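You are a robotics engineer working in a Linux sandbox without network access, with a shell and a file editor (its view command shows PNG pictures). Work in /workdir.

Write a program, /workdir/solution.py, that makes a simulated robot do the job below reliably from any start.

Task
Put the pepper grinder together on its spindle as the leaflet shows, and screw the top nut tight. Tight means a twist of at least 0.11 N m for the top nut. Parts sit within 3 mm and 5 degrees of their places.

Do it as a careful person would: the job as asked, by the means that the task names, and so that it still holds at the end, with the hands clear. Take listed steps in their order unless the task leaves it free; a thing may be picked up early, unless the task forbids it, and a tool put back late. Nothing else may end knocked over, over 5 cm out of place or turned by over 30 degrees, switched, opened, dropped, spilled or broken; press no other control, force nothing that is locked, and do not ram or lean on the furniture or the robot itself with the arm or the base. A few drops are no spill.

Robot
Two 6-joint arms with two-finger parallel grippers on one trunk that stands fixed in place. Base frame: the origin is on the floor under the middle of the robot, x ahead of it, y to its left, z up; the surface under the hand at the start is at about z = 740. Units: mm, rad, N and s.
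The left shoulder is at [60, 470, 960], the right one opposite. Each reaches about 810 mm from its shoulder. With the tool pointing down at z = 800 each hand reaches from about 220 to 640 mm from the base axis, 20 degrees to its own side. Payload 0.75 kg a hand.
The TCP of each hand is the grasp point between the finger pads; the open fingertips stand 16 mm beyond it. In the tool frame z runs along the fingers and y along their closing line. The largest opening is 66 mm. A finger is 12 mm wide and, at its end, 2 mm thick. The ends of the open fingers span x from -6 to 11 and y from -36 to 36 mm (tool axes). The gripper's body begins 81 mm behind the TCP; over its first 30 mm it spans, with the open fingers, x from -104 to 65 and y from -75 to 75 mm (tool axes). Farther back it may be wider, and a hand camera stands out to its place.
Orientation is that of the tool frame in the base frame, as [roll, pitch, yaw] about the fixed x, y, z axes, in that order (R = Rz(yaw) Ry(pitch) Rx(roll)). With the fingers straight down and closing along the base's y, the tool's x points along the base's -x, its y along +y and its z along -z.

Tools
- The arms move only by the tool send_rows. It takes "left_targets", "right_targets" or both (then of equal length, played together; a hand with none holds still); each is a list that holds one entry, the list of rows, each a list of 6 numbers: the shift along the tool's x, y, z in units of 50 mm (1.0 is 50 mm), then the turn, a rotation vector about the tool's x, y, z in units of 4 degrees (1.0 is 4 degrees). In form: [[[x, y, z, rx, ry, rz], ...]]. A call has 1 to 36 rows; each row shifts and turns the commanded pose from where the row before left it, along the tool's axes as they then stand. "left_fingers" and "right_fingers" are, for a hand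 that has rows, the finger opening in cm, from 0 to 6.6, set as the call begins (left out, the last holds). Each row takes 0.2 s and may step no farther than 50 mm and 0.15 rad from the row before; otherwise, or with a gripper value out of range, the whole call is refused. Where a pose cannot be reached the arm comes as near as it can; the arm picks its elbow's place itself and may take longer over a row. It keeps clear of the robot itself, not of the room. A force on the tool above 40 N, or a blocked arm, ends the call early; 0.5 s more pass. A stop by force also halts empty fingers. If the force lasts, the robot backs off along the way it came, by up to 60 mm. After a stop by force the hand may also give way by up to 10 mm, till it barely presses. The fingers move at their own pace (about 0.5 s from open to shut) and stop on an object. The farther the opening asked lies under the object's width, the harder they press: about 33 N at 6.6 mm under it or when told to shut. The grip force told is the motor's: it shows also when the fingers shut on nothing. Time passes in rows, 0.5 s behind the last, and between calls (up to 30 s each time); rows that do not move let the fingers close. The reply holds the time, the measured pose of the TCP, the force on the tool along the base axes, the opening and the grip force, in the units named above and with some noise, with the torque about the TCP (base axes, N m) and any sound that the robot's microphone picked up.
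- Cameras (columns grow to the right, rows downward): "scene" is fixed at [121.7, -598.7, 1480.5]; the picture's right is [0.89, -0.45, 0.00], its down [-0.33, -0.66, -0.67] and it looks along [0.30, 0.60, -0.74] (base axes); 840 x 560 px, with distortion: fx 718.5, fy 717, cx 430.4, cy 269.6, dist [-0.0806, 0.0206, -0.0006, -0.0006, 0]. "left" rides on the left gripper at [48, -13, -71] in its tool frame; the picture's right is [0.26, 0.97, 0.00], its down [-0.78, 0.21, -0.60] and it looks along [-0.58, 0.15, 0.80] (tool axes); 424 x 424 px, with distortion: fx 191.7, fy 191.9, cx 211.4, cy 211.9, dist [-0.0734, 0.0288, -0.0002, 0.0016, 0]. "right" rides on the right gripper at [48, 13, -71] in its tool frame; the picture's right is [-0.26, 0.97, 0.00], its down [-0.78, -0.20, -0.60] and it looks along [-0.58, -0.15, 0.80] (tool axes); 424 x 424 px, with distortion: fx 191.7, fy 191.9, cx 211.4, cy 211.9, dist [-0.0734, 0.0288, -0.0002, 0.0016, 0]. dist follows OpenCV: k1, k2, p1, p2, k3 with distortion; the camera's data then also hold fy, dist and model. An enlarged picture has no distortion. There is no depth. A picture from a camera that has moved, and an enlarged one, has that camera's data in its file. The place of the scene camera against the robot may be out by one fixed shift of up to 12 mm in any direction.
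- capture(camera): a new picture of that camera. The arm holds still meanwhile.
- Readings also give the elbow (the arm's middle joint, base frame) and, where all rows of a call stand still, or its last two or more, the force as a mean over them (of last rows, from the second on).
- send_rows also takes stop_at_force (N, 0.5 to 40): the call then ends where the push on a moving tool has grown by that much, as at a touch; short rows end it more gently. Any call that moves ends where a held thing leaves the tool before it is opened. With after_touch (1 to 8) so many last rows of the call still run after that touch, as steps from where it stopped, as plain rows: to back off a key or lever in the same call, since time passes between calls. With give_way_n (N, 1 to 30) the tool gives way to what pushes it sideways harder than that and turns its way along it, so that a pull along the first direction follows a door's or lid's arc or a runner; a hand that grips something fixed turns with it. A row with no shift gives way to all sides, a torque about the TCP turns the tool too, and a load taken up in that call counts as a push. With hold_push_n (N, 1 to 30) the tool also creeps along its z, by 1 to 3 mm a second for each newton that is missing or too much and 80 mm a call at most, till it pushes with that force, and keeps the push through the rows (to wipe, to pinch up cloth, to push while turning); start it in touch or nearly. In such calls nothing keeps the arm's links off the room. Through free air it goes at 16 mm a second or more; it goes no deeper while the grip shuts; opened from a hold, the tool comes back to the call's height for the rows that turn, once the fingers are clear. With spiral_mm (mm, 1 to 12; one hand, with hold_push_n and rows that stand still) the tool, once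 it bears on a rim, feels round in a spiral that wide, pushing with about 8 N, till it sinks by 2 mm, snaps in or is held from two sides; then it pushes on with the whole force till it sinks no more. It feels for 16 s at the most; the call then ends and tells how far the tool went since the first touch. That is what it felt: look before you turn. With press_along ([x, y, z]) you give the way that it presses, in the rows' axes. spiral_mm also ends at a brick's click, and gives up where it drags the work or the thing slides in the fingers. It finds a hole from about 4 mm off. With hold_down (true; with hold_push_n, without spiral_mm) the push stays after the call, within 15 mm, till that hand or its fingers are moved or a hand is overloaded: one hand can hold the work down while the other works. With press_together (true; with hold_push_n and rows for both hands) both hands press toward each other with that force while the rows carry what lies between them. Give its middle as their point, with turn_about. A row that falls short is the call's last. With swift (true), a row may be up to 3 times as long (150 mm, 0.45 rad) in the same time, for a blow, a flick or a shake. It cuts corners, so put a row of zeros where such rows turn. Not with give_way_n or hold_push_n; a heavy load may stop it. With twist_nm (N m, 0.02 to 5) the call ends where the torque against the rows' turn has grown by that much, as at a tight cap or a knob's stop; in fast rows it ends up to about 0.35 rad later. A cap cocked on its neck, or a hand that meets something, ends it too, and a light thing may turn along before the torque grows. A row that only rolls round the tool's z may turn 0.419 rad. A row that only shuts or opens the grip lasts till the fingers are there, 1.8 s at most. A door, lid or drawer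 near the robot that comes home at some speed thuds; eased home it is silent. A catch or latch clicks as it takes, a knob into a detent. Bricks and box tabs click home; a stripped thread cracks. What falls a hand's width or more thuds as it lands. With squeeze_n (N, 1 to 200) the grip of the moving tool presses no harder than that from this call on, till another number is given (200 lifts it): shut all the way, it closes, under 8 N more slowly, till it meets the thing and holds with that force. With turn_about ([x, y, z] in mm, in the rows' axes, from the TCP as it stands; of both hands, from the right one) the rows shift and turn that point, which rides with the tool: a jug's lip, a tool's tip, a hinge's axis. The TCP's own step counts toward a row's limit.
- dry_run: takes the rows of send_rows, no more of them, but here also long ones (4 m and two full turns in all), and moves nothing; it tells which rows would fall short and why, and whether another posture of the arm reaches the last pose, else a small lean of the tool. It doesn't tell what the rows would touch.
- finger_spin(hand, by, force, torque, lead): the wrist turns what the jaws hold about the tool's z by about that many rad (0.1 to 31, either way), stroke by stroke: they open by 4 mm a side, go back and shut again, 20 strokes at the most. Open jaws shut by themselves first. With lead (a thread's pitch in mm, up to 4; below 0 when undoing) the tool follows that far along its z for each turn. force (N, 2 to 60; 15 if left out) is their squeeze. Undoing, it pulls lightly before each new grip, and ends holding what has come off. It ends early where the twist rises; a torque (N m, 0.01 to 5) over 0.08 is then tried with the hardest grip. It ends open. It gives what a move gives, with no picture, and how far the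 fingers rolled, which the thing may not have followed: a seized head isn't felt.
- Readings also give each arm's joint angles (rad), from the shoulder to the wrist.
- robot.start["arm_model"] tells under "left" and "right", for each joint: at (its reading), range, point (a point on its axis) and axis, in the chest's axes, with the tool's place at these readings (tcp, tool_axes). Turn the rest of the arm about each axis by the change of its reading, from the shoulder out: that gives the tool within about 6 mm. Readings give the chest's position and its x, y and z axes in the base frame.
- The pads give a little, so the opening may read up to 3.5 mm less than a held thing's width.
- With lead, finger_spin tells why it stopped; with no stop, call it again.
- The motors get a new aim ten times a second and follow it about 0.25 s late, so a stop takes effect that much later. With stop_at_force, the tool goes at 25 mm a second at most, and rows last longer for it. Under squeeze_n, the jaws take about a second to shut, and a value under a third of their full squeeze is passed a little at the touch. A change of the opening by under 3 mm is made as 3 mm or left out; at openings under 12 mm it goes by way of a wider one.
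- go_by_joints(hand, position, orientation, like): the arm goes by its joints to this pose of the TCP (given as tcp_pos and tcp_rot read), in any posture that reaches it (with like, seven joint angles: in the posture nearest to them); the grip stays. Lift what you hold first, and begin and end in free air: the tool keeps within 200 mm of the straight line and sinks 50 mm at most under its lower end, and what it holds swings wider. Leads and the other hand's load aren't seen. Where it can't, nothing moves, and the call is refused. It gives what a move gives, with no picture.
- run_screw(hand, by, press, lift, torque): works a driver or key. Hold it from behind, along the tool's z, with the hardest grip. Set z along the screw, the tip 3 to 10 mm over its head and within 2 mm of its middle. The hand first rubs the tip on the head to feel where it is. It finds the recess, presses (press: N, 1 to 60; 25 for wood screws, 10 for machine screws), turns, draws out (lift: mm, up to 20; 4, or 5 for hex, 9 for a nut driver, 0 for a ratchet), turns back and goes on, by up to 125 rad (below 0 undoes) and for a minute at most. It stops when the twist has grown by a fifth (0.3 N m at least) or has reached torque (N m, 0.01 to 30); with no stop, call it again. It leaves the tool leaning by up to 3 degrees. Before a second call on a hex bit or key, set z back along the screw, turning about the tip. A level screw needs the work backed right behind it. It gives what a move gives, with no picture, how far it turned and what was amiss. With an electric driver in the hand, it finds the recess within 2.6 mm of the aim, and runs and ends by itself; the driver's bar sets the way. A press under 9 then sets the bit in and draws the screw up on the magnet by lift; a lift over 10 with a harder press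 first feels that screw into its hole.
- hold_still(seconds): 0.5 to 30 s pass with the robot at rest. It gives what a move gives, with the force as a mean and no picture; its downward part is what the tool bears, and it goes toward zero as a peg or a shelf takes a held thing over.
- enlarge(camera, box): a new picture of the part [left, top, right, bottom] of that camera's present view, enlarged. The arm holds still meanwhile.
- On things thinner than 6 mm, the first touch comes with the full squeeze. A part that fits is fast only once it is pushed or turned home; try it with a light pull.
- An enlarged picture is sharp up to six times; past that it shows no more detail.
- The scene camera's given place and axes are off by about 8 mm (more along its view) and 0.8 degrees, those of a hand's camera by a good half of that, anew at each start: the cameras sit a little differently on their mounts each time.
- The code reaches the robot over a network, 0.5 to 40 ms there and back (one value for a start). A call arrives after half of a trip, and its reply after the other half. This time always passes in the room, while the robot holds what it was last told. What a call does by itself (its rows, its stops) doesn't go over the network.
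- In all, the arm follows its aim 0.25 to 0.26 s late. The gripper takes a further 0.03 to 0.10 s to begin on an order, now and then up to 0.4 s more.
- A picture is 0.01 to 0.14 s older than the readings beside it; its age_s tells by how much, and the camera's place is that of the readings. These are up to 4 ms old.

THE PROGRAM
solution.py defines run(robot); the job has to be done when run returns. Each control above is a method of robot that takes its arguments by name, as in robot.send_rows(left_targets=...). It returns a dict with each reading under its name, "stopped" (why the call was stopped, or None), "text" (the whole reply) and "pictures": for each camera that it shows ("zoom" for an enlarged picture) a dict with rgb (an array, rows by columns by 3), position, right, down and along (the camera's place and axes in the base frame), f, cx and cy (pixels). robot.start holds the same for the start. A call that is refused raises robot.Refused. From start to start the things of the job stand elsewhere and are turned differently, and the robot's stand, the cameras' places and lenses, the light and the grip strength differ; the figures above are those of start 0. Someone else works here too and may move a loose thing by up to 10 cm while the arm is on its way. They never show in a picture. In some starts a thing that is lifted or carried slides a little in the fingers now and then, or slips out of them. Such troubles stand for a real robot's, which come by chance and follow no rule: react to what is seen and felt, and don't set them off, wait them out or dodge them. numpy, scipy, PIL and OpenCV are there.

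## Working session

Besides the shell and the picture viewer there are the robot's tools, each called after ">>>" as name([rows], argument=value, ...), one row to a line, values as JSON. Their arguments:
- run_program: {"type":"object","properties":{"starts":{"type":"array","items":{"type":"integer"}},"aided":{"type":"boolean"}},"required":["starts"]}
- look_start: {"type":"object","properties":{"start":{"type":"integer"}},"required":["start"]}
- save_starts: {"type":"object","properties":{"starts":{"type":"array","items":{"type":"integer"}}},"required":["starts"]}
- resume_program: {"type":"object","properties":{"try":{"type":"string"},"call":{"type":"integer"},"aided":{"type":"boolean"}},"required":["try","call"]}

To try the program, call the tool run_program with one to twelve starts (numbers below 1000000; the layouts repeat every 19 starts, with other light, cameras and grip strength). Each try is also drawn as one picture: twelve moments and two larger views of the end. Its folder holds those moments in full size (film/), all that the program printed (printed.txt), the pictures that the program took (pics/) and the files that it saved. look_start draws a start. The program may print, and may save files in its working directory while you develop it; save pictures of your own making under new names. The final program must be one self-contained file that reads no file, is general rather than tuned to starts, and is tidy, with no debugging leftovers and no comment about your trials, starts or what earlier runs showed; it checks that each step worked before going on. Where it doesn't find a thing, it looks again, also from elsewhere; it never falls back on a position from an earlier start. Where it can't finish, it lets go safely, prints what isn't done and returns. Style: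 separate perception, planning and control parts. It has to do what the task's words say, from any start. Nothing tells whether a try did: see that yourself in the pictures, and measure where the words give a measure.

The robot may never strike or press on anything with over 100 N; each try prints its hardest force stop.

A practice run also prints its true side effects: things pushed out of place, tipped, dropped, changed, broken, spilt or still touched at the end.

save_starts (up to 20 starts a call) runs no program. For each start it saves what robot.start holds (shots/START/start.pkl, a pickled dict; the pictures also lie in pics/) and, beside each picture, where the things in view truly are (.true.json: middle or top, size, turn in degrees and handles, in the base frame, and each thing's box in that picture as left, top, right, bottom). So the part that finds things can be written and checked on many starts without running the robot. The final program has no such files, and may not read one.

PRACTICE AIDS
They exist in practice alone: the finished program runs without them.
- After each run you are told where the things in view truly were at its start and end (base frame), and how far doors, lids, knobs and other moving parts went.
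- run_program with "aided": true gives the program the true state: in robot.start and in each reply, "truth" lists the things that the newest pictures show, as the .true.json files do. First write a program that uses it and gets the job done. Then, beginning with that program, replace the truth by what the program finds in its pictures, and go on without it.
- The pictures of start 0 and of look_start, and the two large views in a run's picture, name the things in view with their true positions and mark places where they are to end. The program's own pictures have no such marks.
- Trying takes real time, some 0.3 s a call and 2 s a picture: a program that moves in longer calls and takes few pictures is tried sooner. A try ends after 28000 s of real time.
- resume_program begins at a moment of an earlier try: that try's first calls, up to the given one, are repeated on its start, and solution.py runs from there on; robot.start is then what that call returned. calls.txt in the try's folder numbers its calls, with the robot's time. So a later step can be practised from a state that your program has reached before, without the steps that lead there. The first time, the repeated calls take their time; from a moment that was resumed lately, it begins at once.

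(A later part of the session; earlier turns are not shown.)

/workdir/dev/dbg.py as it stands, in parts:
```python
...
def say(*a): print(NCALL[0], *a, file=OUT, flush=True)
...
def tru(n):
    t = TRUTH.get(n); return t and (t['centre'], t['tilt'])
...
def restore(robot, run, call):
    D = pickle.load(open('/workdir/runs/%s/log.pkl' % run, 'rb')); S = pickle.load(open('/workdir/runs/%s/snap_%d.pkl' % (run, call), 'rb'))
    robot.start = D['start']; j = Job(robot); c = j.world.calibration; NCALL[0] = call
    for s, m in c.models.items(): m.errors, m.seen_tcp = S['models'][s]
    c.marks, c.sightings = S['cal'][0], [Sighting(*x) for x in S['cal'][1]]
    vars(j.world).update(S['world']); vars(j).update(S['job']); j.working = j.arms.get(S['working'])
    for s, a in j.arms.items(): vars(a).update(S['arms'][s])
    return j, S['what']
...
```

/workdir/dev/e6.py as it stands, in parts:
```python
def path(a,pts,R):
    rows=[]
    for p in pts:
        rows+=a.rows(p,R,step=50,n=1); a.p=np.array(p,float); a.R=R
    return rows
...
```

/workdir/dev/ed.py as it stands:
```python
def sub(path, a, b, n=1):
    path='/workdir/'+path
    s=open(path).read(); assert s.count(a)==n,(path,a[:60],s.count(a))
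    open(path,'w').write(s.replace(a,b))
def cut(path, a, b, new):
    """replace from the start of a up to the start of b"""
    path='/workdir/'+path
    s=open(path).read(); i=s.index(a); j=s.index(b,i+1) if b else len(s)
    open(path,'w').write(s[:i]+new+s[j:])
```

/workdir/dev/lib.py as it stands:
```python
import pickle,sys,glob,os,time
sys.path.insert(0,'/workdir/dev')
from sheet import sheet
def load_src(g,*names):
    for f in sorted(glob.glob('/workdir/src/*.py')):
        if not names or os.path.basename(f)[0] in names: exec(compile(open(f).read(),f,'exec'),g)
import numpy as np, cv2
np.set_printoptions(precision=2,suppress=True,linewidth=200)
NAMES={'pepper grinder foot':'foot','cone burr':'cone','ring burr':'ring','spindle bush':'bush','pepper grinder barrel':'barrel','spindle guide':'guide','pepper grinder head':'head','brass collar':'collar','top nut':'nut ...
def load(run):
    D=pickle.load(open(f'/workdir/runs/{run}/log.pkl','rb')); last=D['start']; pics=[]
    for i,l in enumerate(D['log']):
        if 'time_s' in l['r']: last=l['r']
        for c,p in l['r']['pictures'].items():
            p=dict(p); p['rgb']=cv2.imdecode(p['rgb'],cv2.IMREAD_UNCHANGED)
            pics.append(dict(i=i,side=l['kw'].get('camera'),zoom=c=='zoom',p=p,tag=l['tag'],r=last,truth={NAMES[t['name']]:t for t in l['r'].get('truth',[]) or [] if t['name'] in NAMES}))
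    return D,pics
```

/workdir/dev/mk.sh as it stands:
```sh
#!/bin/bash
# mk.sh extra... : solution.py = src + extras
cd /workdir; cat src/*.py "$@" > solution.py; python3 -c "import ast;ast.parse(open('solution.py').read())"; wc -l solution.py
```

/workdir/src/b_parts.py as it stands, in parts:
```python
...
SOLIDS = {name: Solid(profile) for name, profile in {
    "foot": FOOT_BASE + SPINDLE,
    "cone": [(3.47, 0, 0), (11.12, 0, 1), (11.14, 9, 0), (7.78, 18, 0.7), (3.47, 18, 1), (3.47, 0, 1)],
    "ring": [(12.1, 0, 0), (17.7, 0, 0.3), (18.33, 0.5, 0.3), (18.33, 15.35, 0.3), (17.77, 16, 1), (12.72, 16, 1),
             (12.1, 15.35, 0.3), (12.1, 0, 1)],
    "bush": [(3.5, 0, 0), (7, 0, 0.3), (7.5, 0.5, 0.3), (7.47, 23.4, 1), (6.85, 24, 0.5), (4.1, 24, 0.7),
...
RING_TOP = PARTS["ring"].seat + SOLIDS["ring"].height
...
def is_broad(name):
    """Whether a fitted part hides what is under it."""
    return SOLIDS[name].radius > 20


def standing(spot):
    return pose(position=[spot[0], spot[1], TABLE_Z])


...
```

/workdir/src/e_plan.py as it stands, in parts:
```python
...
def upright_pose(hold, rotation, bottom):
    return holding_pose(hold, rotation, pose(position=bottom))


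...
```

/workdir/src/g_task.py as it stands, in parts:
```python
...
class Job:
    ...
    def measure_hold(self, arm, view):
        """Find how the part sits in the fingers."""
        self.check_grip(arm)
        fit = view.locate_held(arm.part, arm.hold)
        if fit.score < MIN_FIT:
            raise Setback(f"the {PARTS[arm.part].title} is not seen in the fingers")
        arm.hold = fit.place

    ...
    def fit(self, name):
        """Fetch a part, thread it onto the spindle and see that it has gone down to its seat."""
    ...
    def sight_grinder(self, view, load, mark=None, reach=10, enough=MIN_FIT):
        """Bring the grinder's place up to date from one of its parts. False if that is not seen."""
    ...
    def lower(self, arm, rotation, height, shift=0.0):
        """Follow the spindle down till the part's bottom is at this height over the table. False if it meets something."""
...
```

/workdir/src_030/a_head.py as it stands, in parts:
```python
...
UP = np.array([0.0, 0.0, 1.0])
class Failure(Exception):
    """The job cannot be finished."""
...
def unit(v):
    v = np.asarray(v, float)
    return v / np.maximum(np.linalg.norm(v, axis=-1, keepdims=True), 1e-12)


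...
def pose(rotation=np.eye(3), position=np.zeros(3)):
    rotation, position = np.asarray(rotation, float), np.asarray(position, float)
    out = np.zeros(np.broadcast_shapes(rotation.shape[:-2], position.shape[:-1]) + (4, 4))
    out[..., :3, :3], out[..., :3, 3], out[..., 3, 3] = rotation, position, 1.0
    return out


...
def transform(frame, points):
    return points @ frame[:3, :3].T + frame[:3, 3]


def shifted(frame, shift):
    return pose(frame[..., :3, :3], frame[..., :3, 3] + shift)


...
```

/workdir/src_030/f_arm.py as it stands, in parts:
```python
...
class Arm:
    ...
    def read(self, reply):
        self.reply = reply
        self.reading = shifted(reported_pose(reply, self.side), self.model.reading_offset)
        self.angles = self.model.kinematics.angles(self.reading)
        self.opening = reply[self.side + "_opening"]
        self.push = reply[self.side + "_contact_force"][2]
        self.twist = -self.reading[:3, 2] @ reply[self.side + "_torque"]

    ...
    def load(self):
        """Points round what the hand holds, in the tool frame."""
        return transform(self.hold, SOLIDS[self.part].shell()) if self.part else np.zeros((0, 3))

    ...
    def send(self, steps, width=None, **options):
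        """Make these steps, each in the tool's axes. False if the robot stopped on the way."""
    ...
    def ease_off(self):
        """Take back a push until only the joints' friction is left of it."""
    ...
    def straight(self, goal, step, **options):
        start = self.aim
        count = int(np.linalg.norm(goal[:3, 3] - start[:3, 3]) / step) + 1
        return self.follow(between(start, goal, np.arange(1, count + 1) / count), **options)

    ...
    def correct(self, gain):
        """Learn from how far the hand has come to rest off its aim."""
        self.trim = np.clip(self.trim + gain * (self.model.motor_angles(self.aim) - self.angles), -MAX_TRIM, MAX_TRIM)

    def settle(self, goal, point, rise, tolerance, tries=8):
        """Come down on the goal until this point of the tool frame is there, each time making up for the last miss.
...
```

```bash
cd /workdir && awk '$1>=388' runs/033_start8/out.txt | cut -c1-170
```

```text
388       l lower rows 4 [ 375.16 -116.64  925.32] miss [ 0.05 -0.48  6.89] [-0.5 -0.3 -0. ] F [  9. -18.   1.] op 49.6
389       l lower rows 4 [ 375.25 -116.57  916.48] miss [ 0.14 -0.41  8.92] [-0.8 -0.4 -0.1] F [  6. -11.   1.] op 49.6
390       l lower rows 3 [ 376.48 -116.8   907.72] miss [ 1.37 -0.65  9.8 ] [-0.7 -0.3  0.2] F [-3.  6.  3.] op 49.6
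391       l lower rows 4 [ 376.9  -116.11  894.25] miss [1.79 0.05 5.45] [-0.5 -0.4  0.2] F [ 0. -0.  3.] op 49.6
392       l lower rows 4 [ 376.45 -116.33  879.33] miss [ 1.35 -0.17  2.26] [-0.6 -0.2  0.2] F [ 2. -2.  4.] op 49.6
393       l lower rows 2 [ 374.88 -114.24  868.92] miss [-0.22  1.92 -3.15] [ 0.6  0.2 -0.2] F [-8. 15.  1.] op 49.6
393   LOWER barrel True -3.1
395     locate measure_hold barrel 0.75 [ 374.45 -114.08  831.19] d [-0.    0.01  0.  ] tilt 0.0
395     hold [ 1.69 -0.13  2.56] [-34.68  -0.23]
396     locate pass_ring base 0.68 [ 376.69 -114.41  749.11] d [ 0.94  1.48 -0.39] tilt 0.3
396       true ('foot', 379, -118, 823, -148, 0) ('nut', 454, -126, 750, -88, 0)
397       l settle rows 5 [ 375.89 -116.42  865.39] miss [-0.28 -1.83  1.33] [ 0.1  0.  -0.1] F [ 1. -4.  4.] op 49.6
398       l settle rows 5 [ 376.19 -113.64  859.79] miss [ 0.02  0.95 -4.28] [ 0.4  0.2 -0.2] F [  6. -10.   4.] op 49.6
399       l settle rows 5 [ 376.85 -114.04  862.71] miss [ 0.67  0.56 -1.36] [0.2 0.2 0.3] F [ 4. -6.  3.] op 49.6
400       l settle rows 5 [ 376.3  -113.16  859.82] miss [ 0.13  1.43 -4.25] [0.3 0.  0. ] F [  5. -10.   0.] op 49.6
401       l settle rows 5 [ 376.25 -113.32  861.32] miss [ 0.08  1.28 -2.74] [0.4 0.3 0.1] F [ 1. -3. -0.] op 49.6
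402       l settle rows 5 [ 375.61 -113.29  859.95] miss [-0.56  1.3  -4.12] [ 0.2 -0.2  0.2] F [  7. -13.  -0.] op 49.6
403       l settle rows 5 [ 375.53 -113.05  863.22] miss [-0.64  1.55 -0.85] [ 0.1  0.4 -0.3] F [-4.  6.  0.] op 49.6
404       l settle rows 5 [ 378.34 -116.08  870.63] miss [ 2.17 -1.49  6.56] [-0.6 -0.1  0.3] F [ 2. -2.  3.] op 49.6
405       l lower rows 4 [ 376.49 -114.98  860.27] miss [ 0.32 -0.39  5.68] [-0.5 -0.4  0. ] F [ 3. -4.  4.] op 49.6
406       l lower rows 2 [ 376.93 -115.53  859.93] miss [ 0.76 -0.93  7.86] [-0.8 -0.5 -0.1] F [-0.  1.  7.] op 49.6
407       l lower rows 1 [ 377.5  -116.7   859.46] miss [ 1.33 -2.1   7.39] [-0.5 -0.6 -0.1] F [-8. 15.  8.] op 49.6
408       l lower rows 1 [ 378.04 -117.73  859.31] miss [ 1.87 -3.14  7.25] [-0.7 -0.8 -0.5] F [-2.  1. 11.] op 49.6
408   LOWER barrel False 7.3
409       l pass_ring rows 4 [ 374.49 -111.59  874.06] miss [ -1.68   3.01 -22.01] [1.9 0.9 0.1] F [ 1. -2. -9.] op 49.6
411     locate measure_hold barrel 0.74 [ 372.93 -110.05  836.85] d [-0.26  0.4   0.2 ] tilt 1.1
411     hold [ 1.45 -0.14  2.52] [-35.79  -0.2 ]
412     locate pass_ring base 0.21 [ 374.31 -113.96  750.62] d [-2.41  0.41  1.12] tilt 0.0
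412       true ('foot', 375, -114, 823, -148, 0) ('nut', 454, -126, 750, -88, 0)
413       l settle rows 5 [ 375.63 -112.93  859.47] miss [ 0.15  0.46 -4.42] [ 0.4 -0.  -0. ] F [  7. -14.  -1.] op 49.6
414       l settle rows 5 [ 374.86 -113.34  864.45] miss [-0.63  0.05  0.56] [ 0.  -0.   0.2] F [  6. -13.  -0.] op 49.6
415       l lower rows 3 [ 375.95 -115.7   863.33] miss [ 0.47 -2.3  11.44] [-0.9 -0.5 -0.1] F [ 1. -3.  4.] op 49.6
416       l lower rows 2 [ 375.64 -115.01  859.76] miss [ 0.15 -1.62  7.87] [-0.8 -0.5 -0. ] F [ 1. -0.  6.] op 49.6
417       l lower rows 1 [ 375.75 -115.11  859.67] miss [ 0.26 -1.71  7.78] [-0.7 -0.6 -0.1] F [-3.  6.  9.] op 49.6
418       l lower rows 1 [ 375.88 -115.32  859.52] miss [ 0.39 -1.93  7.63] [-0.8 -0.6 -0.5] F [-7. 11. 10.] op 49.6
418   LOWER barrel False 7.6
419       l pass_ring rows 5 [ 373.15 -110.49  879.31] miss [ -2.33   2.91 -16.57] [ 1.5  0.8 -0.2] F [ 1. -2. -9.] op 49.6
421     locate measure_hold barrel 0.73 [ 372.31 -109.57  841.71] d [-0.14  0.26  0.11] tilt 0.6
421     hold [ 1.33 -0.12  2.48] [-36.41  -0.19]
422     locate pass_ring base 0.16 [ 377.35 -116.78  748.9 ] d [ 0.63 -2.41 -0.6 ] tilt 0.0
422       true ('foot', 375, -114, 823, -148, 0) ('nut', 454, -126, 750, -88, 0)
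423       l settle rows 5 [ 377.06 -116.38  876.49] miss [ 0.49 -1.07 12.71] [-1.  -0.4  0.2] F [ 1. -3.  3.] op 49.6
424       l settle rows 5 [ 375.25 -113.86  859.6 ] miss [-1.33  1.45 -4.19] [ 0.7  0.4 -0.3] F [-6. 11.  2.] op 49.6
425       l settle rows 5 [ 376.81 -115.44  861.77] miss [ 0.24 -0.14 -2.01] [-0. -0. -0.] F [ 1. -1.  3.] op 49.6
426       l settle rows 5 [ 377.04 -115.63  862.78] miss [ 0.47 -0.33 -1.  ] [-0.  -0.   0.1] F [-1.  3.  2.] op 49.6
427       l lower rows 3 [ 378.05 -117.1   859.21] miss [ 1.48 -1.79  7.43] [-0.8 -0.5 -0. ] F [ 3. -4.  7.] op 49.6
428       l lower rows 1 [ 378.14 -117.3   859.11] miss [ 1.57 -2.    7.32] [-0.8 -0.6 -0.2] F [ 4. -6.  8.] op 49.6
429       l lower rows 1 [ 377.34 -117.59  859.18] miss [ 0.76 -2.28  7.4 ] [-0.6 -0.9 -0. ] F [-4.  8.  8.] op 49.6
430       l lower rows 1 [ 377.68 -117.4   859.13] miss [ 1.1  -2.09  7.35] [-0.7 -0.7 -0.1] F [-3.  6. 11.] op 49.6
430   LOWER barrel False 7.4
431       l pass_ring rows 4 [ 373.1  -111.1   868.03] miss [ -3.47   4.21 -27.75] [ 1.9  1.  -0. ] F [ 1. -2. -8.] op 49.6
433     locate measure_hold barrel 0.74 [ 371.84 -110.04  830.95] d [-0.26  0.36  0.08] tilt 1.0
433     hold [ 1.17 -0.14  2.53] [-37.42  -0.12]
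434     locate pass_ring base 0.20 [ 374.69 -113.32  750.72] d [-2.02  1.05  1.22] tilt 0.0
434       true ('foot', 375, -114, 823, -148, 0) ('nut', 454, -126, 750, -88, 0)
435       l settle rows 5 [ 375.76 -115.7   862.22] miss [-1.35 -2.29 -1.5 ] [ 0.  -0.2 -0.2] F [ 3. -7.  2.] op 49.6
436       l settle rows 5 [ 376.48 -112.42  859.51] miss [-0.63  1.   -4.21] [0.1 0.2 0.2] F [ 4. -8.  1.] op 49.6
437       l settle rows 5 [ 376.49 -111.58  860.31] miss [-0.62  1.83 -3.41] [0.3 0.4 0.1] F [  6. -11.  -0.] op 49.6
438       l settle rows 5 [ 377.82 -113.1   864.19] miss [0.71 0.32 0.47] [ 0.1 -0.  -0.1] F [  5. -10.   1.] op 49.6
439       l settle rows 5 [ 377.7  -112.83  864.69] miss [0.59 0.59 0.97] [-0.1 -0.2 -0. ] F [ 4. -7.  3.] op 49.6
440       l settle rows 5 [ 377.52 -112.1   864.5 ] miss [0.41 1.31 0.78] [0.  0.  0.1] F [ 2. -4.  2.] op 49.6
441       l settle rows 5 [ 379.27 -114.62  869.58] miss [ 2.16 -1.2   5.86] [-0.4 -0.2  0.2] F [-0. -0.  4.] op 49.6
442       l settle rows 5 [ 376.46 -114.8   866.98] miss [-0.65 -1.38  3.26] [-0.2 -0.1 -0.1] F [-1.  1.  4.] op 49.6
443       l lower rows 3 [ 377.71 -115.33  859.15] miss [ 0.6  -1.91  7.43] [-1.  -0.8  0. ] F [-3.  5.  7.] op 49.3
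444       l lower rows 1 [ 377.39 -115.19  859.12] miss [ 0.28 -1.77  7.4 ] [-0.7 -0.7 -0.6] F [-7. 10.  8.] op 49.3
445       l lower rows 1 [ 377.61 -115.19  859.03] miss [ 0.5  -1.77  7.31] [-0.8 -0.6 -0.2] F [-6. 12.  9.] op 49.3
446       l lower rows 1 [ 377.81 -115.66  858.9 ] miss [ 0.7  -2.24  7.18] [-0.7 -0.6  0.1] F [-6. 10. 13.] op 49.6
446   LOWER barrel False 7.2
447       l pass_ring rows 4 [ 373.98 -109.92  869.09] miss [ -3.13   3.5  -26.63] [2.1 1.1 0.1] F [ 1. -3. -9.] op 49.3
449     locate measure_hold barrel 0.60 [ 372.23 -108.18  831.88] d [-1.01  1.05  0.09] tilt 0.7
450     locate measure_hold barrel 0.72 [ 372.87 -108.57  832.01] d [0.08 0.12 0.11] tilt 0.1
450     locate measure_hold barrel 0.72 [ 372.86 -108.56  832.01] d [-0.25  0.66  2.91] tilt 1.1
451     locate measure_hold barrel 0.72 [ 372.85 -108.54  832.03] d [ 1.14 -2.45 -0.5 ] tilt 2.6
451     hold [ 0.86 -0.12  2.54] [-39.12  -0.1 ]
452     locate pass_ring base 0.24 [ 376.76 -113.06  750.13] d [0.05 1.31 0.63] tilt 0.0
452       true ('foot', 375, -113, 823, -148, 0) ('nut', 454, -126, 750, -88, 0)
453       l settle rows 5 [ 376.1  -113.36  859.77] miss [ 1.59  1.19 -3.74] [0.3 0.1 0.3] F [ 2. -3.  2.] op 49.3
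454       l settle rows 5 [ 373.72 -113.36  859.29] miss [-0.79  1.19 -4.22] [ 0.3 -0.   0.2] F [  6. -12.  -0.] op 49.3
455       l settle rows 5 [ 373.87 -113.96  862.82] miss [-0.64  0.59 -0.69] [-0.   0.2  0.2] F [  6. -10.   0.] op 49.3
456       l settle rows 5 [ 372.53 -114.24  862.59] miss [-1.98  0.31 -0.93] [ 0.1  0.3 -0.4] F [-1. -1. -0.] op 49.3
457       l settle rows 5 [ 373.57 -114.37  863.51] miss [-0.94  0.18 -0.  ] [ 0.1 -0.1 -0.2] F [ 1. -1.  0.] op 49.3
458       l lower rows 3 [ 375.78 -115.4   861.01] miss [ 1.27 -0.86  9.5 ] [-0.6 -0.6  0.2] F [ 1. -0.  3.] op 49.3
459       l lower rows 2 [ 376.03 -116.04  859.2 ] miss [ 1.52 -1.49  7.68] [-0.7 -0.8 -0.1] F [-3.  4.  7.] op 49.3
460       l lower rows 1 [ 376.42 -115.95  859.12] miss [ 1.91 -1.4   7.6 ] [-0.8 -0.4 -0.3] F [-4.  7.  8.] op 49.3
461       l lower rows 1 [ 376.46 -116.37  858.86] miss [ 1.95 -1.82  7.34] [-0.8 -0.7 -0.2] F [-5. 10. 11.] op 49.3
461   LOWER barrel False 7.4
462       l pass_ring rows 4 [ 372.77 -110.54  876.72] miss [ -1.74   4.01 -18.8 ] [ 1.4  0.6 -0.2] F [ 2. -5. -8.] op 49.3
463       l lower rows 4 [ 375.37 -116.85  882.3 ] miss [-0.99 -3.35 13.09] [-0.9 -0.4 -0.3] F [-0.  1.  1.] op 49.3
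464       l lower rows 4 [ 376.96 -118.17  875.51] miss [ 0.61 -4.67 13.44] [-1.3 -0.6  0.1] F [ 0. -2.  2.] op 49.3
465       l lower rows 4 [ 376.24 -114.24  859.04] miss [-0.12 -0.74  3.9 ] [-0.6 -0.5 -0.3] F [-0.  0.  5.] op 49.3
466       l lower rows 3 [ 377.98 -116.53  858.31] miss [ 1.62 -3.03 15.82] [-1.1 -0.9 -0.2] F [-5.  9. 11.] op 49.3
466   LOWER barrel False 17.8
467       l let_go rows 2 [ 377.96 -113.77  846.19] miss [ 1.6  -0.27  3.7 ] [-0.2 -0.2  0. ] F [ 0. -2.  4.] op 66.0
468       l let_go rows 8 [ 375.14 -112.01  932.09] miss [ -1.22   1.49 -24.91] [ 2.2  1.3 -0.2] F [ 1. -2. -8.] op 66.0
470     locate locate_threaded barrel 0.20 [ 377.   -115.59  801.98] d [ 0.28 -1.22  0.48] tilt 0.1
471     locate locate_threaded barrel 0.20 [ 376.67 -116.31  801.41] d [-0.33 -0.72 -0.57] tilt 0.9
472     locate locate_threaded barrel 0.33 [ 379.08 -119.76  821.77] d [ 1.79 -2.39 -2.83] tilt 0.6
472     locate locate_threaded barrel 0.30 [ 377.2  -115.04  828.8 ] d [ 0.01  0.6  -0.67] tilt 0.3
472     locate locate_threaded barrel 0.30 [ 377.06 -114.73  829.14] d [-0.25  1.08 -0.06] tilt 1.0
472 SEAT barrel 0.33 [ 2.92 -5.52 20.28] ([382.0, -123.0, 821.0], 5) ([375.0, -113.0, 823.0], 0)
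472 Traceback (most recent call last):
  File "solution.py", line 2191, in run
    try: globals().get('experiment', _run)(robot)
         ~~~~~~~~~~~~~~~~~~~~~~~~~~~~~~~~~^^^^^^^
  File "solution.py", line 2205, in experiment
    try: j.run()
         ~~~~~^^
  File "solution.py", line 1605, in run
    self.next_step()
    ~~~~~~~~~~~~~~^^
  File "solution.py", line 2203, in limited
    step(j)
    ~~~~^^^
  File "solution.py", line 1623, in next_step
    self.fit(name)
    ~~~~~~~~^^^^^^
  File "solution.py", line 1858, in fit
    if not self.sight_threaded(arm.view(), name):
           ~~~~~~~~~~~~~~~~~~~^^^^^^^^^^^^^^^^^^
  File "solution.py", line 1868, in sight_threaded
    marks = [name] * is_broad(name) + [world.landmark()]
            ~~~~~~~^~~~~~~~~~~~~~~~
TypeError: can't multiply sequence by non-int of type 'numpy.bool'
472 CPU 6.322724947 MB 191
```

```bash
cd /workdir && cat > /tmp/c.py <<'E'
exec(open('/workdir/dev/replay.py').read())
import glob
for f in sorted(glob.glob('/workdir/runs/028*/log.pkl')+glob.glob('/workdir/runs/03[03]*/log.pkl')):
    D=pickle.load(open(f,'rb')); F=D['fits']
    for a,b in zip(F,F[1:]):
        if b['tag']=='pass_ring' and a['name']=='barrel' and b['score']>0.3:
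            T={}
            for l in D['log'][max(a['call']-3,0):b['call']]:
                T.update({NAMES[t['name']]:t for t in l['r'].get('truth',[]) or [] if t['name'] in NAMES})
            pa,pb=a['camera']@a['fit'],b['camera']@b['fit']
            est=transform(pa,47.5*UP)-pb[:3,3]
            sight=unit(pb[:3,3]-b['camera'][:3,3]); h=unit(sight*[1,1,0]); s=np.cross(UP,h)
            tr=np.array(T['barrel']['centre'])-np.array(T['foot']['centre'])+[0,0,83.5] if 'barrel' in T and 'foot' in T else np.full(3,np.nan)
            e=tr-est
            print(f[14:-8],b['n'],'scores %.2f %.2f'%(a['score'],b['score']),'dip %.0f'%np.degrees(np.arcsin(-sight[2])),'range %.0f'%np.linalg.norm(b['fit'][:3,3]),'true-est along %.1f across %.1f z %.1f'%(e@h,e@s,e[2]),'tilt est %.1f true %s'%(np.degrees(np.arccos(pa[2,2])),T.get('barrel',{}).get('tilt')), 'ring',np.array(T['ring']['centre'][:2])-T['foot']['centre'][:2] if 'ring' in T else None)
E
python3 /tmp/c.py; python3 dev/showfit.py 033_start8 out 395 396 2>&1 | tail -3
```

```text
028_start14 345 scores 0.78 0.67 dip 68 range 195 true-est along -1.2 across -0.4 z 1.1 tilt est 0.9 true 1 ring [ 0. -2.]
028_start3 344 scores 0.71 0.56 dip 70 range 193 true-est along -1.1 across 0.4 z 0.3 tilt est 0.2 true 0 ring [-2.  0.]
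028_start3 487 scores 0.71 0.58 dip 70 range 193 true-est along 0.4 across -0.1 z 1.0 tilt est 0.1 true 0 ring [-2. -1.]
028_start3 497 scores 0.40 0.55 dip 69 range 187 true-est along -0.1 across 0.3 z 3.2 tilt est 1.5 true 2 ring [-2. -1.]
028_start5 364 scores 0.70 0.66 dip 72 range 193 true-est along -0.5 across 0.1 z 1.1 tilt est 0.1 true 0 ring [-1.  0.]
028_start9 334 scores 0.72 0.70 dip 64 range 190 true-est along -0.4 across -0.6 z 1.1 tilt est 0.4 true 1 ring [0. 2.]
030_start10 337 scores 0.71 0.68 dip 69 range 203 true-est along -0.8 across -0.3 z 0.9 tilt est 0.3 true 1 ring [-1. -1.]
030_start12 277 scores 0.68 0.58 dip 68 range 202 true-est along -0.3 across -0.4 z 1.0 tilt est 0.1 true 0 ring [-1. -1.]
030_start13 328 scores 0.76 0.67 dip 69 range 196 true-est along -0.6 across -1.0 z 1.2 tilt est 0.1 true 0 ring [ 0. -1.]
030_start2 408 scores 0.80 0.66 dip 68 range 204 true-est along 0.5 across 0.1 z 0.3 tilt est 0.0 true 0 ring [1. 1.]
030_start6 385 scores 0.77 0.68 dip 68 range 201 true-est along -0.2 across 0.7 z 1.0 tilt est 0.1 true 0 ring [0. 1.]
030_start8 393 scores 0.76 0.68 dip 63 range 183 true-est along -0.1 across 0.3 z 1.0 tilt est 0.2 true 1 ring [0. 0.]
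033_start8 396 scores 0.75 0.68 dip 63 range 182 true-est along 0.4 across 0.0 z 0.9 tilt est 0.7 true 1 ring [-1. -1.]
    while len(ims)%min(len(ims),4): ims.append(ims[0]*0)
          ~~~~~~~~^~~~~~~~~~~~~~~~
ZeroDivisionError: integer modulo by zero
```

View /workdir/view/out.png

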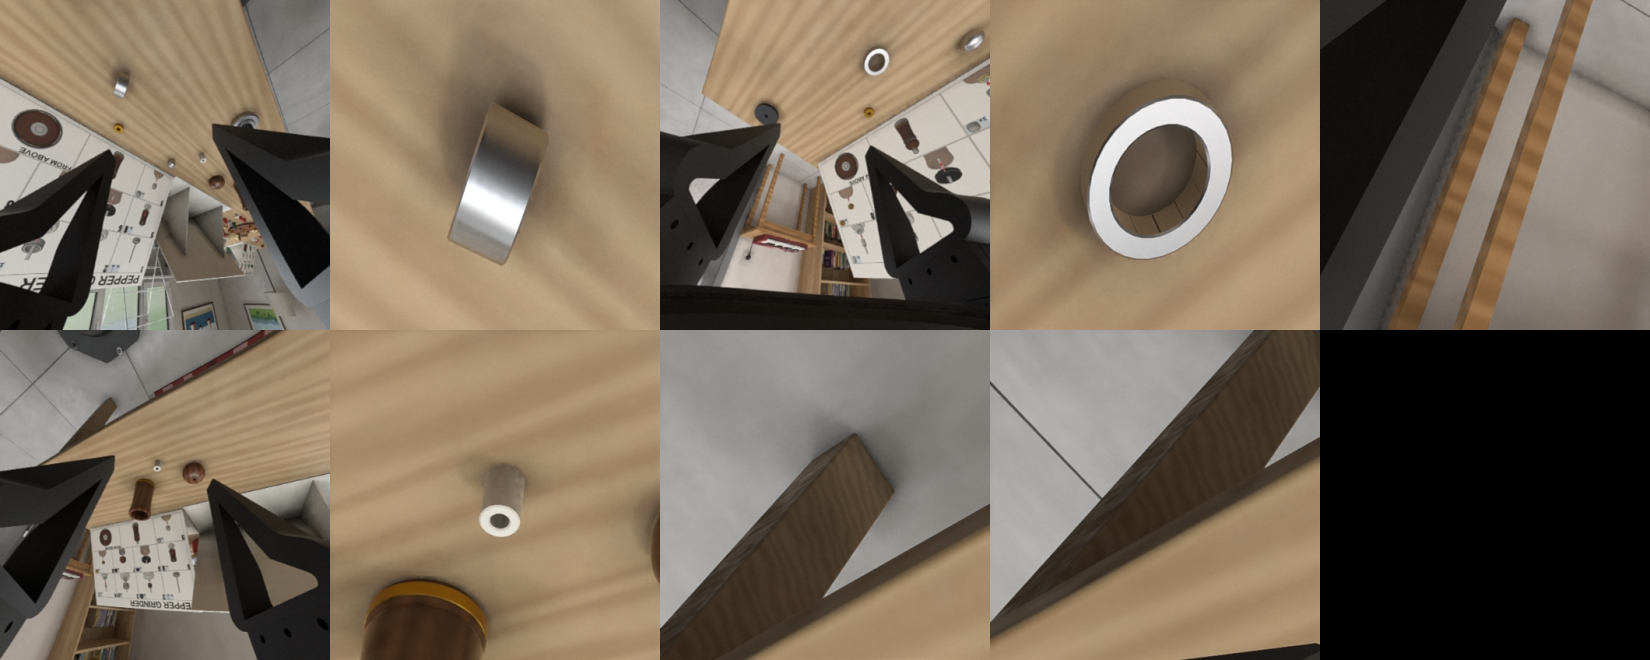

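```bash
cd /workdir && python3 - <<'E'
import sys; sys.path.insert(0,'/workdir/dev')
from ed import *
sub('src/b_parts.py','return SOLIDS[name].radius > 20','return bool(SOLIDS[name].radius > 20)')
E
cat > dev/x_spiral.py <<'E'


def experiment(robot):
    j, what = restore(robot, '030_start8', 352)
    for a in j.arms.values(): a.read(robot._r.start)
    def pass_ring(self, arm, rotation):
        world = self.world
        self.lower(arm, rotation, RING_TOP + 12, world.ring_shift)
        for k, (off, force, sp) in enumerate([((0, 0), 6, 4), ((2, 0), 6, 4), ((-2, 0), 6, 4), ((0, 2), 6, 4), ((0, -2), 6, 4), ((2, 1), 3, 4), ((-2, -1), 3, 4), ((1, -2), 10, 3), ((-1, 2), 10, 3)]):
            view = arm.view()
            self.measure_hold(arm, view)
            self.sight_grinder(view, [(SOLIDS["barrel"], view.tool @ arm.hold)], None, 15)
            world.places["foot"] = standing(world.places["foot"][:3, 3])
            shift = 0.85 * world.ring_shift + rotation @ [*off, 0] * [1, 1, 0]
            over_ring = upright_pose(arm.hold, rotation, world.places["foot"][:3, 3] + shift + (RING_TOP + 4) * UP)
            arm.settle(over_ring, arm.hold[:3, 3], 16, 0.8, 4)
            say('BEFORE', off, force, sp, arm.bottom - world.places['foot'][:3, 3])
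            t = arm.reply['time_s']
            arm.send(pose(position=np.zeros((8, 3))), hold_push_n=force, spiral_mm=sp, press_along=(-arm.reading[2, :3]).tolist())
            say('SPIRAL', arm.bottom - world.places['foot'][:3, 3], 't %.1f' % (arm.reply['time_s'] - t), arm.reply['text'].split('\n')[:3], [l for l in arm.reply['text'].split('\n') if 'spiral' in l or 'felt' in l or 'touch' in l])
            arm.ease_off()
            arm.view(); say('   true', tru('foot'), tru('barrel'))
            for h in (10, 22, 36):
                arm.straight(shifted(over_ring, h * UP), 6); arm.correct(0.6)
            self.lower(arm, rotation, RING_TOP + 14, world.ring_shift)
        raise Failure('over')
    Job.pass_ring = pass_ring
    try: j.fit('barrel')
    except (Failure, Setback) as e: print(e)
E
dev/mk.sh dev/dbg.py dev/x_spiral.py
```

```text
2222 solution.py
```

>>> resume_program(try="030_start8", call=352, aided=true)

```text
start 8: the program ran to its end; ended at 326 s after 12 calls; force stops 0; side effects: none; picture: runs/034_start8/film.png
truly, at the start (base frame, mm): pepper grinder foot middle [479.0, -49.0, 823.0], turned -157.0 degrees; cone burr middle [585.0, 183.0, 749.0], turned -98.0 degrees; ring burr middle [395.0, -37.0, 748.0], turned -1.0 degrees; spindle bush middle [360.0, 209.0, 752.0], turned 137.0 degrees; pepper grinder barrel middle [490.0, 92.0, 787.0], turned -8.0 degrees; spindle guide middle [581.0, 28.0, 747.0], turned -109.0 degrees; pepper grinder head middle [490.0, 226.0, 756.0], turned 40.0 degrees; brass collar middle [486.0, -237.0, 744.0], turned 26.0 degrees; top nut middle [454.0, -126.0, 750.0], turned -88.0 degrees; leaflet middle [716.0, 360.0, 873.0], turned 90.0 degrees; leaflet middle [724.0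, -65.0, 873.0], turned -90.0 degrees
truly, at the end (base frame, mm): pepper grinder foot middle [379.0, -118.0, 823.0], turned -148.0 degrees; cone burr middle [379.0, -119.0, 768.0], turned -164.0 degrees; ring burr middle [378.0, -119.0, 767.0], turned 29.0 degrees; spindle bush middle [379.0, -118.0, 789.0], turned 41.0 degrees; pepper grinder barrel middle [435.0, 13.0, 766.0], turned -32.0 degrees; spindle guide middle [581.0, 28.0, 747.0], turned -109.0 degrees; pepper grinder head middle [490.0, 226.0, 756.0], turned 40.0 degrees; brass collar middle [486.0, -237.0, 744.0], turned 26.0 degrees; top nut middle [454.0, -126.0, 750.0], turned -88.0 degrees; leaflet middle [724.0, -65.0, 873.0], turned -90.0 degrees; fountain auger middle [885.0, 10.0, 829.0], turned 90.0 degrees; leaflet middle [716.0, 360.0, 873.0], turned 90.0 degrees
the left hand was stopped on its way
```

```bash
cd /workdir && grep -E "BEFORE|SPIRAL|true|hold \[|pass_ring base| base |STOP|Error|PRINT" runs/034_start8/out.txt | cut -c1-420
```

```text
363     hold [ 1.75 -0.09  1.9 ] [-34.45  -0.24]
364    STOPPED send_rows stopped in row 5 (left hand): the held thing left the tool; the commanded pose is now the measured one
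364 PRINT the left hand was stopped on its way
```

```bash
cd /workdir; ls; ls src dev; wc -l src/*.py; cat dev/mk.sh; cat dev/x_spiral.py; cat dev/x_res.py
```

```text
dev
pics
runs
shots
solution.py
src
src_028
src_030
src_bak_025
start0
view
dev:
arm.py
armfit.py
base.py
body.py
col.py
crops.py
dbg.py
dims.py
e1.py
e2.py
e3.py
e4.py
e5.py
e6.py
e7.py
e8.py
ed.py
fallen_sheet.py
fing0.py
fing1.py
hyst.py
kin.py
label.py
lag.py
layouts.pkl
layouts.py
lib.py
mk.sh
mk_fits.py
mk_set.py
mounts.pkl
plot.py
pnp.py
pnp0.pkl
pnp15.pkl
pnp3.pkl
pnp6.pkl
prof.py
prof2.py
prof3.py
rect.py
replay.py
sheet.py
showfit.py
slides.py
snapload.py
step.py
t8.py
t_b.py
t_ba.py
t_conf.py
t_det.py
t_ext.py
t_fallen.py
t_fit.py
t_hold.py
t_miss.py
t_miss2.py
t_mount.py
t_mount2.py
t_mount3.py
t_nut.py
t_plan.py
t_rest.py
t_right.py
t_ring.py
t_search.py
t_settle.py
t_side.py
t_survey.py
t_twist.py
t_way.py
vis.py
x1.py
x2.py
x3.py
x4.py
x5.py
x6.py
x7.py
x8.py
x_drop.py
x_res.py
x_settle.py
x_spiral.py
xb.py
xr.py

src:
a_head.py
a_kin.py
b_parts.py
c_see.py
d_world.py
e_plan.py
f_arm.py
g_task.py
    89 src/a_head.py
    50 src/a_kin.py
   173 src/b_parts.py
   254 src/c_see.py
   391 src/d_world.py
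   459 src/e_plan.py
   147 src/f_arm.py
   528 src/g_task.py
  2091 total
#!/bin/bash
# mk.sh extra... : solution.py = src + extras
cd /workdir; cat src/*.py "$@" > solution.py; python3 -c "import ast;ast.parse(open('solution.py').read())"; wc -l solution.py


def experiment(robot):
    j, what = restore(robot, '030_start8', 352)
    for a in j.arms.values(): a.read(robot._r.start)
    def pass_ring(self, arm, rotation):
        world = self.world
        self.lower(arm, rotation, RING_TOP + 12, world.ring_shift)
        for k, (off, force, sp) in enumerate([((0, 0), 6, 4), ((2, 0), 6, 4), ((-2, 0), 6, 4), ((0, 2), 6, 4), ((0, -2), 6, 4), ((2, 1), 3, 4), ((-2, -1), 3, 4), ((1, -2), 10, 3), ((-1, 2), 10, 3)]):
            view = arm.view()
            self.measure_hold(arm, view)
            self.sight_grinder(view, [(SOLIDS["barrel"], view.tool @ arm.hold)], None, 15)
            world.places["foot"] = standing(world.places["foot"][:3, 3])
            shift = 0.85 * world.ring_shift + rotation @ [*off, 0] * [1, 1, 0]
            over_ring = upright_pose(arm.hold, rotation, world.places["foot"][:3, 3] + shift + (RING_TOP + 4) * UP)
            arm.settle(over_ring, arm.hold[:3, 3], 16, 0.8, 4)
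            say('BEFORE', off, force, sp, arm.bottom - world.places['foot'][:3, 3])
            t = arm.reply['time_s']
            arm.send(pose(position=np.zeros((8, 3))), hold_push_n=force, spiral_mm=sp, press_along=(-arm.reading[2, :3]).tolist())
            say('SPIRAL', arm.bottom - world.places['foot'][:3, 3], 't %.1f' % (arm.reply['time_s'] - t), arm.reply['text'].split('\n')[:3], [l for l in arm.reply['text'].split('\n') if 'spiral' in l or 'felt' in l or 'touch' in l])
            arm.ease_off()
            arm.view(); say('   true', tru('foot'), tru('barrel'))
            for h in (10, 22, 36):
                arm.straight(shifted(over_ring, h * UP), 6); arm.correct(0.6)
            self.lower(arm, rotation, RING_TOP + 14, world.ring_shift)
        raise Failure('over')
    Job.pass_ring = pass_ring
    try: j.fit('barrel')
    except (Failure, Setback) as e: print(e)


def experiment(robot):
    j, what = restore(robot, RUN, CALL)
    for a in j.arms.values(): a.read(robot._r.start)
    Job.survey = lambda j: None
    step = Job.next_step
    def limited(j):
        if UNTIL in j.world.stack: raise Failure('experiment over')
        step(j)
    Job.next_step = limited
    try: j.run()
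    except Failure as e: print(e)
    j.finish()
```

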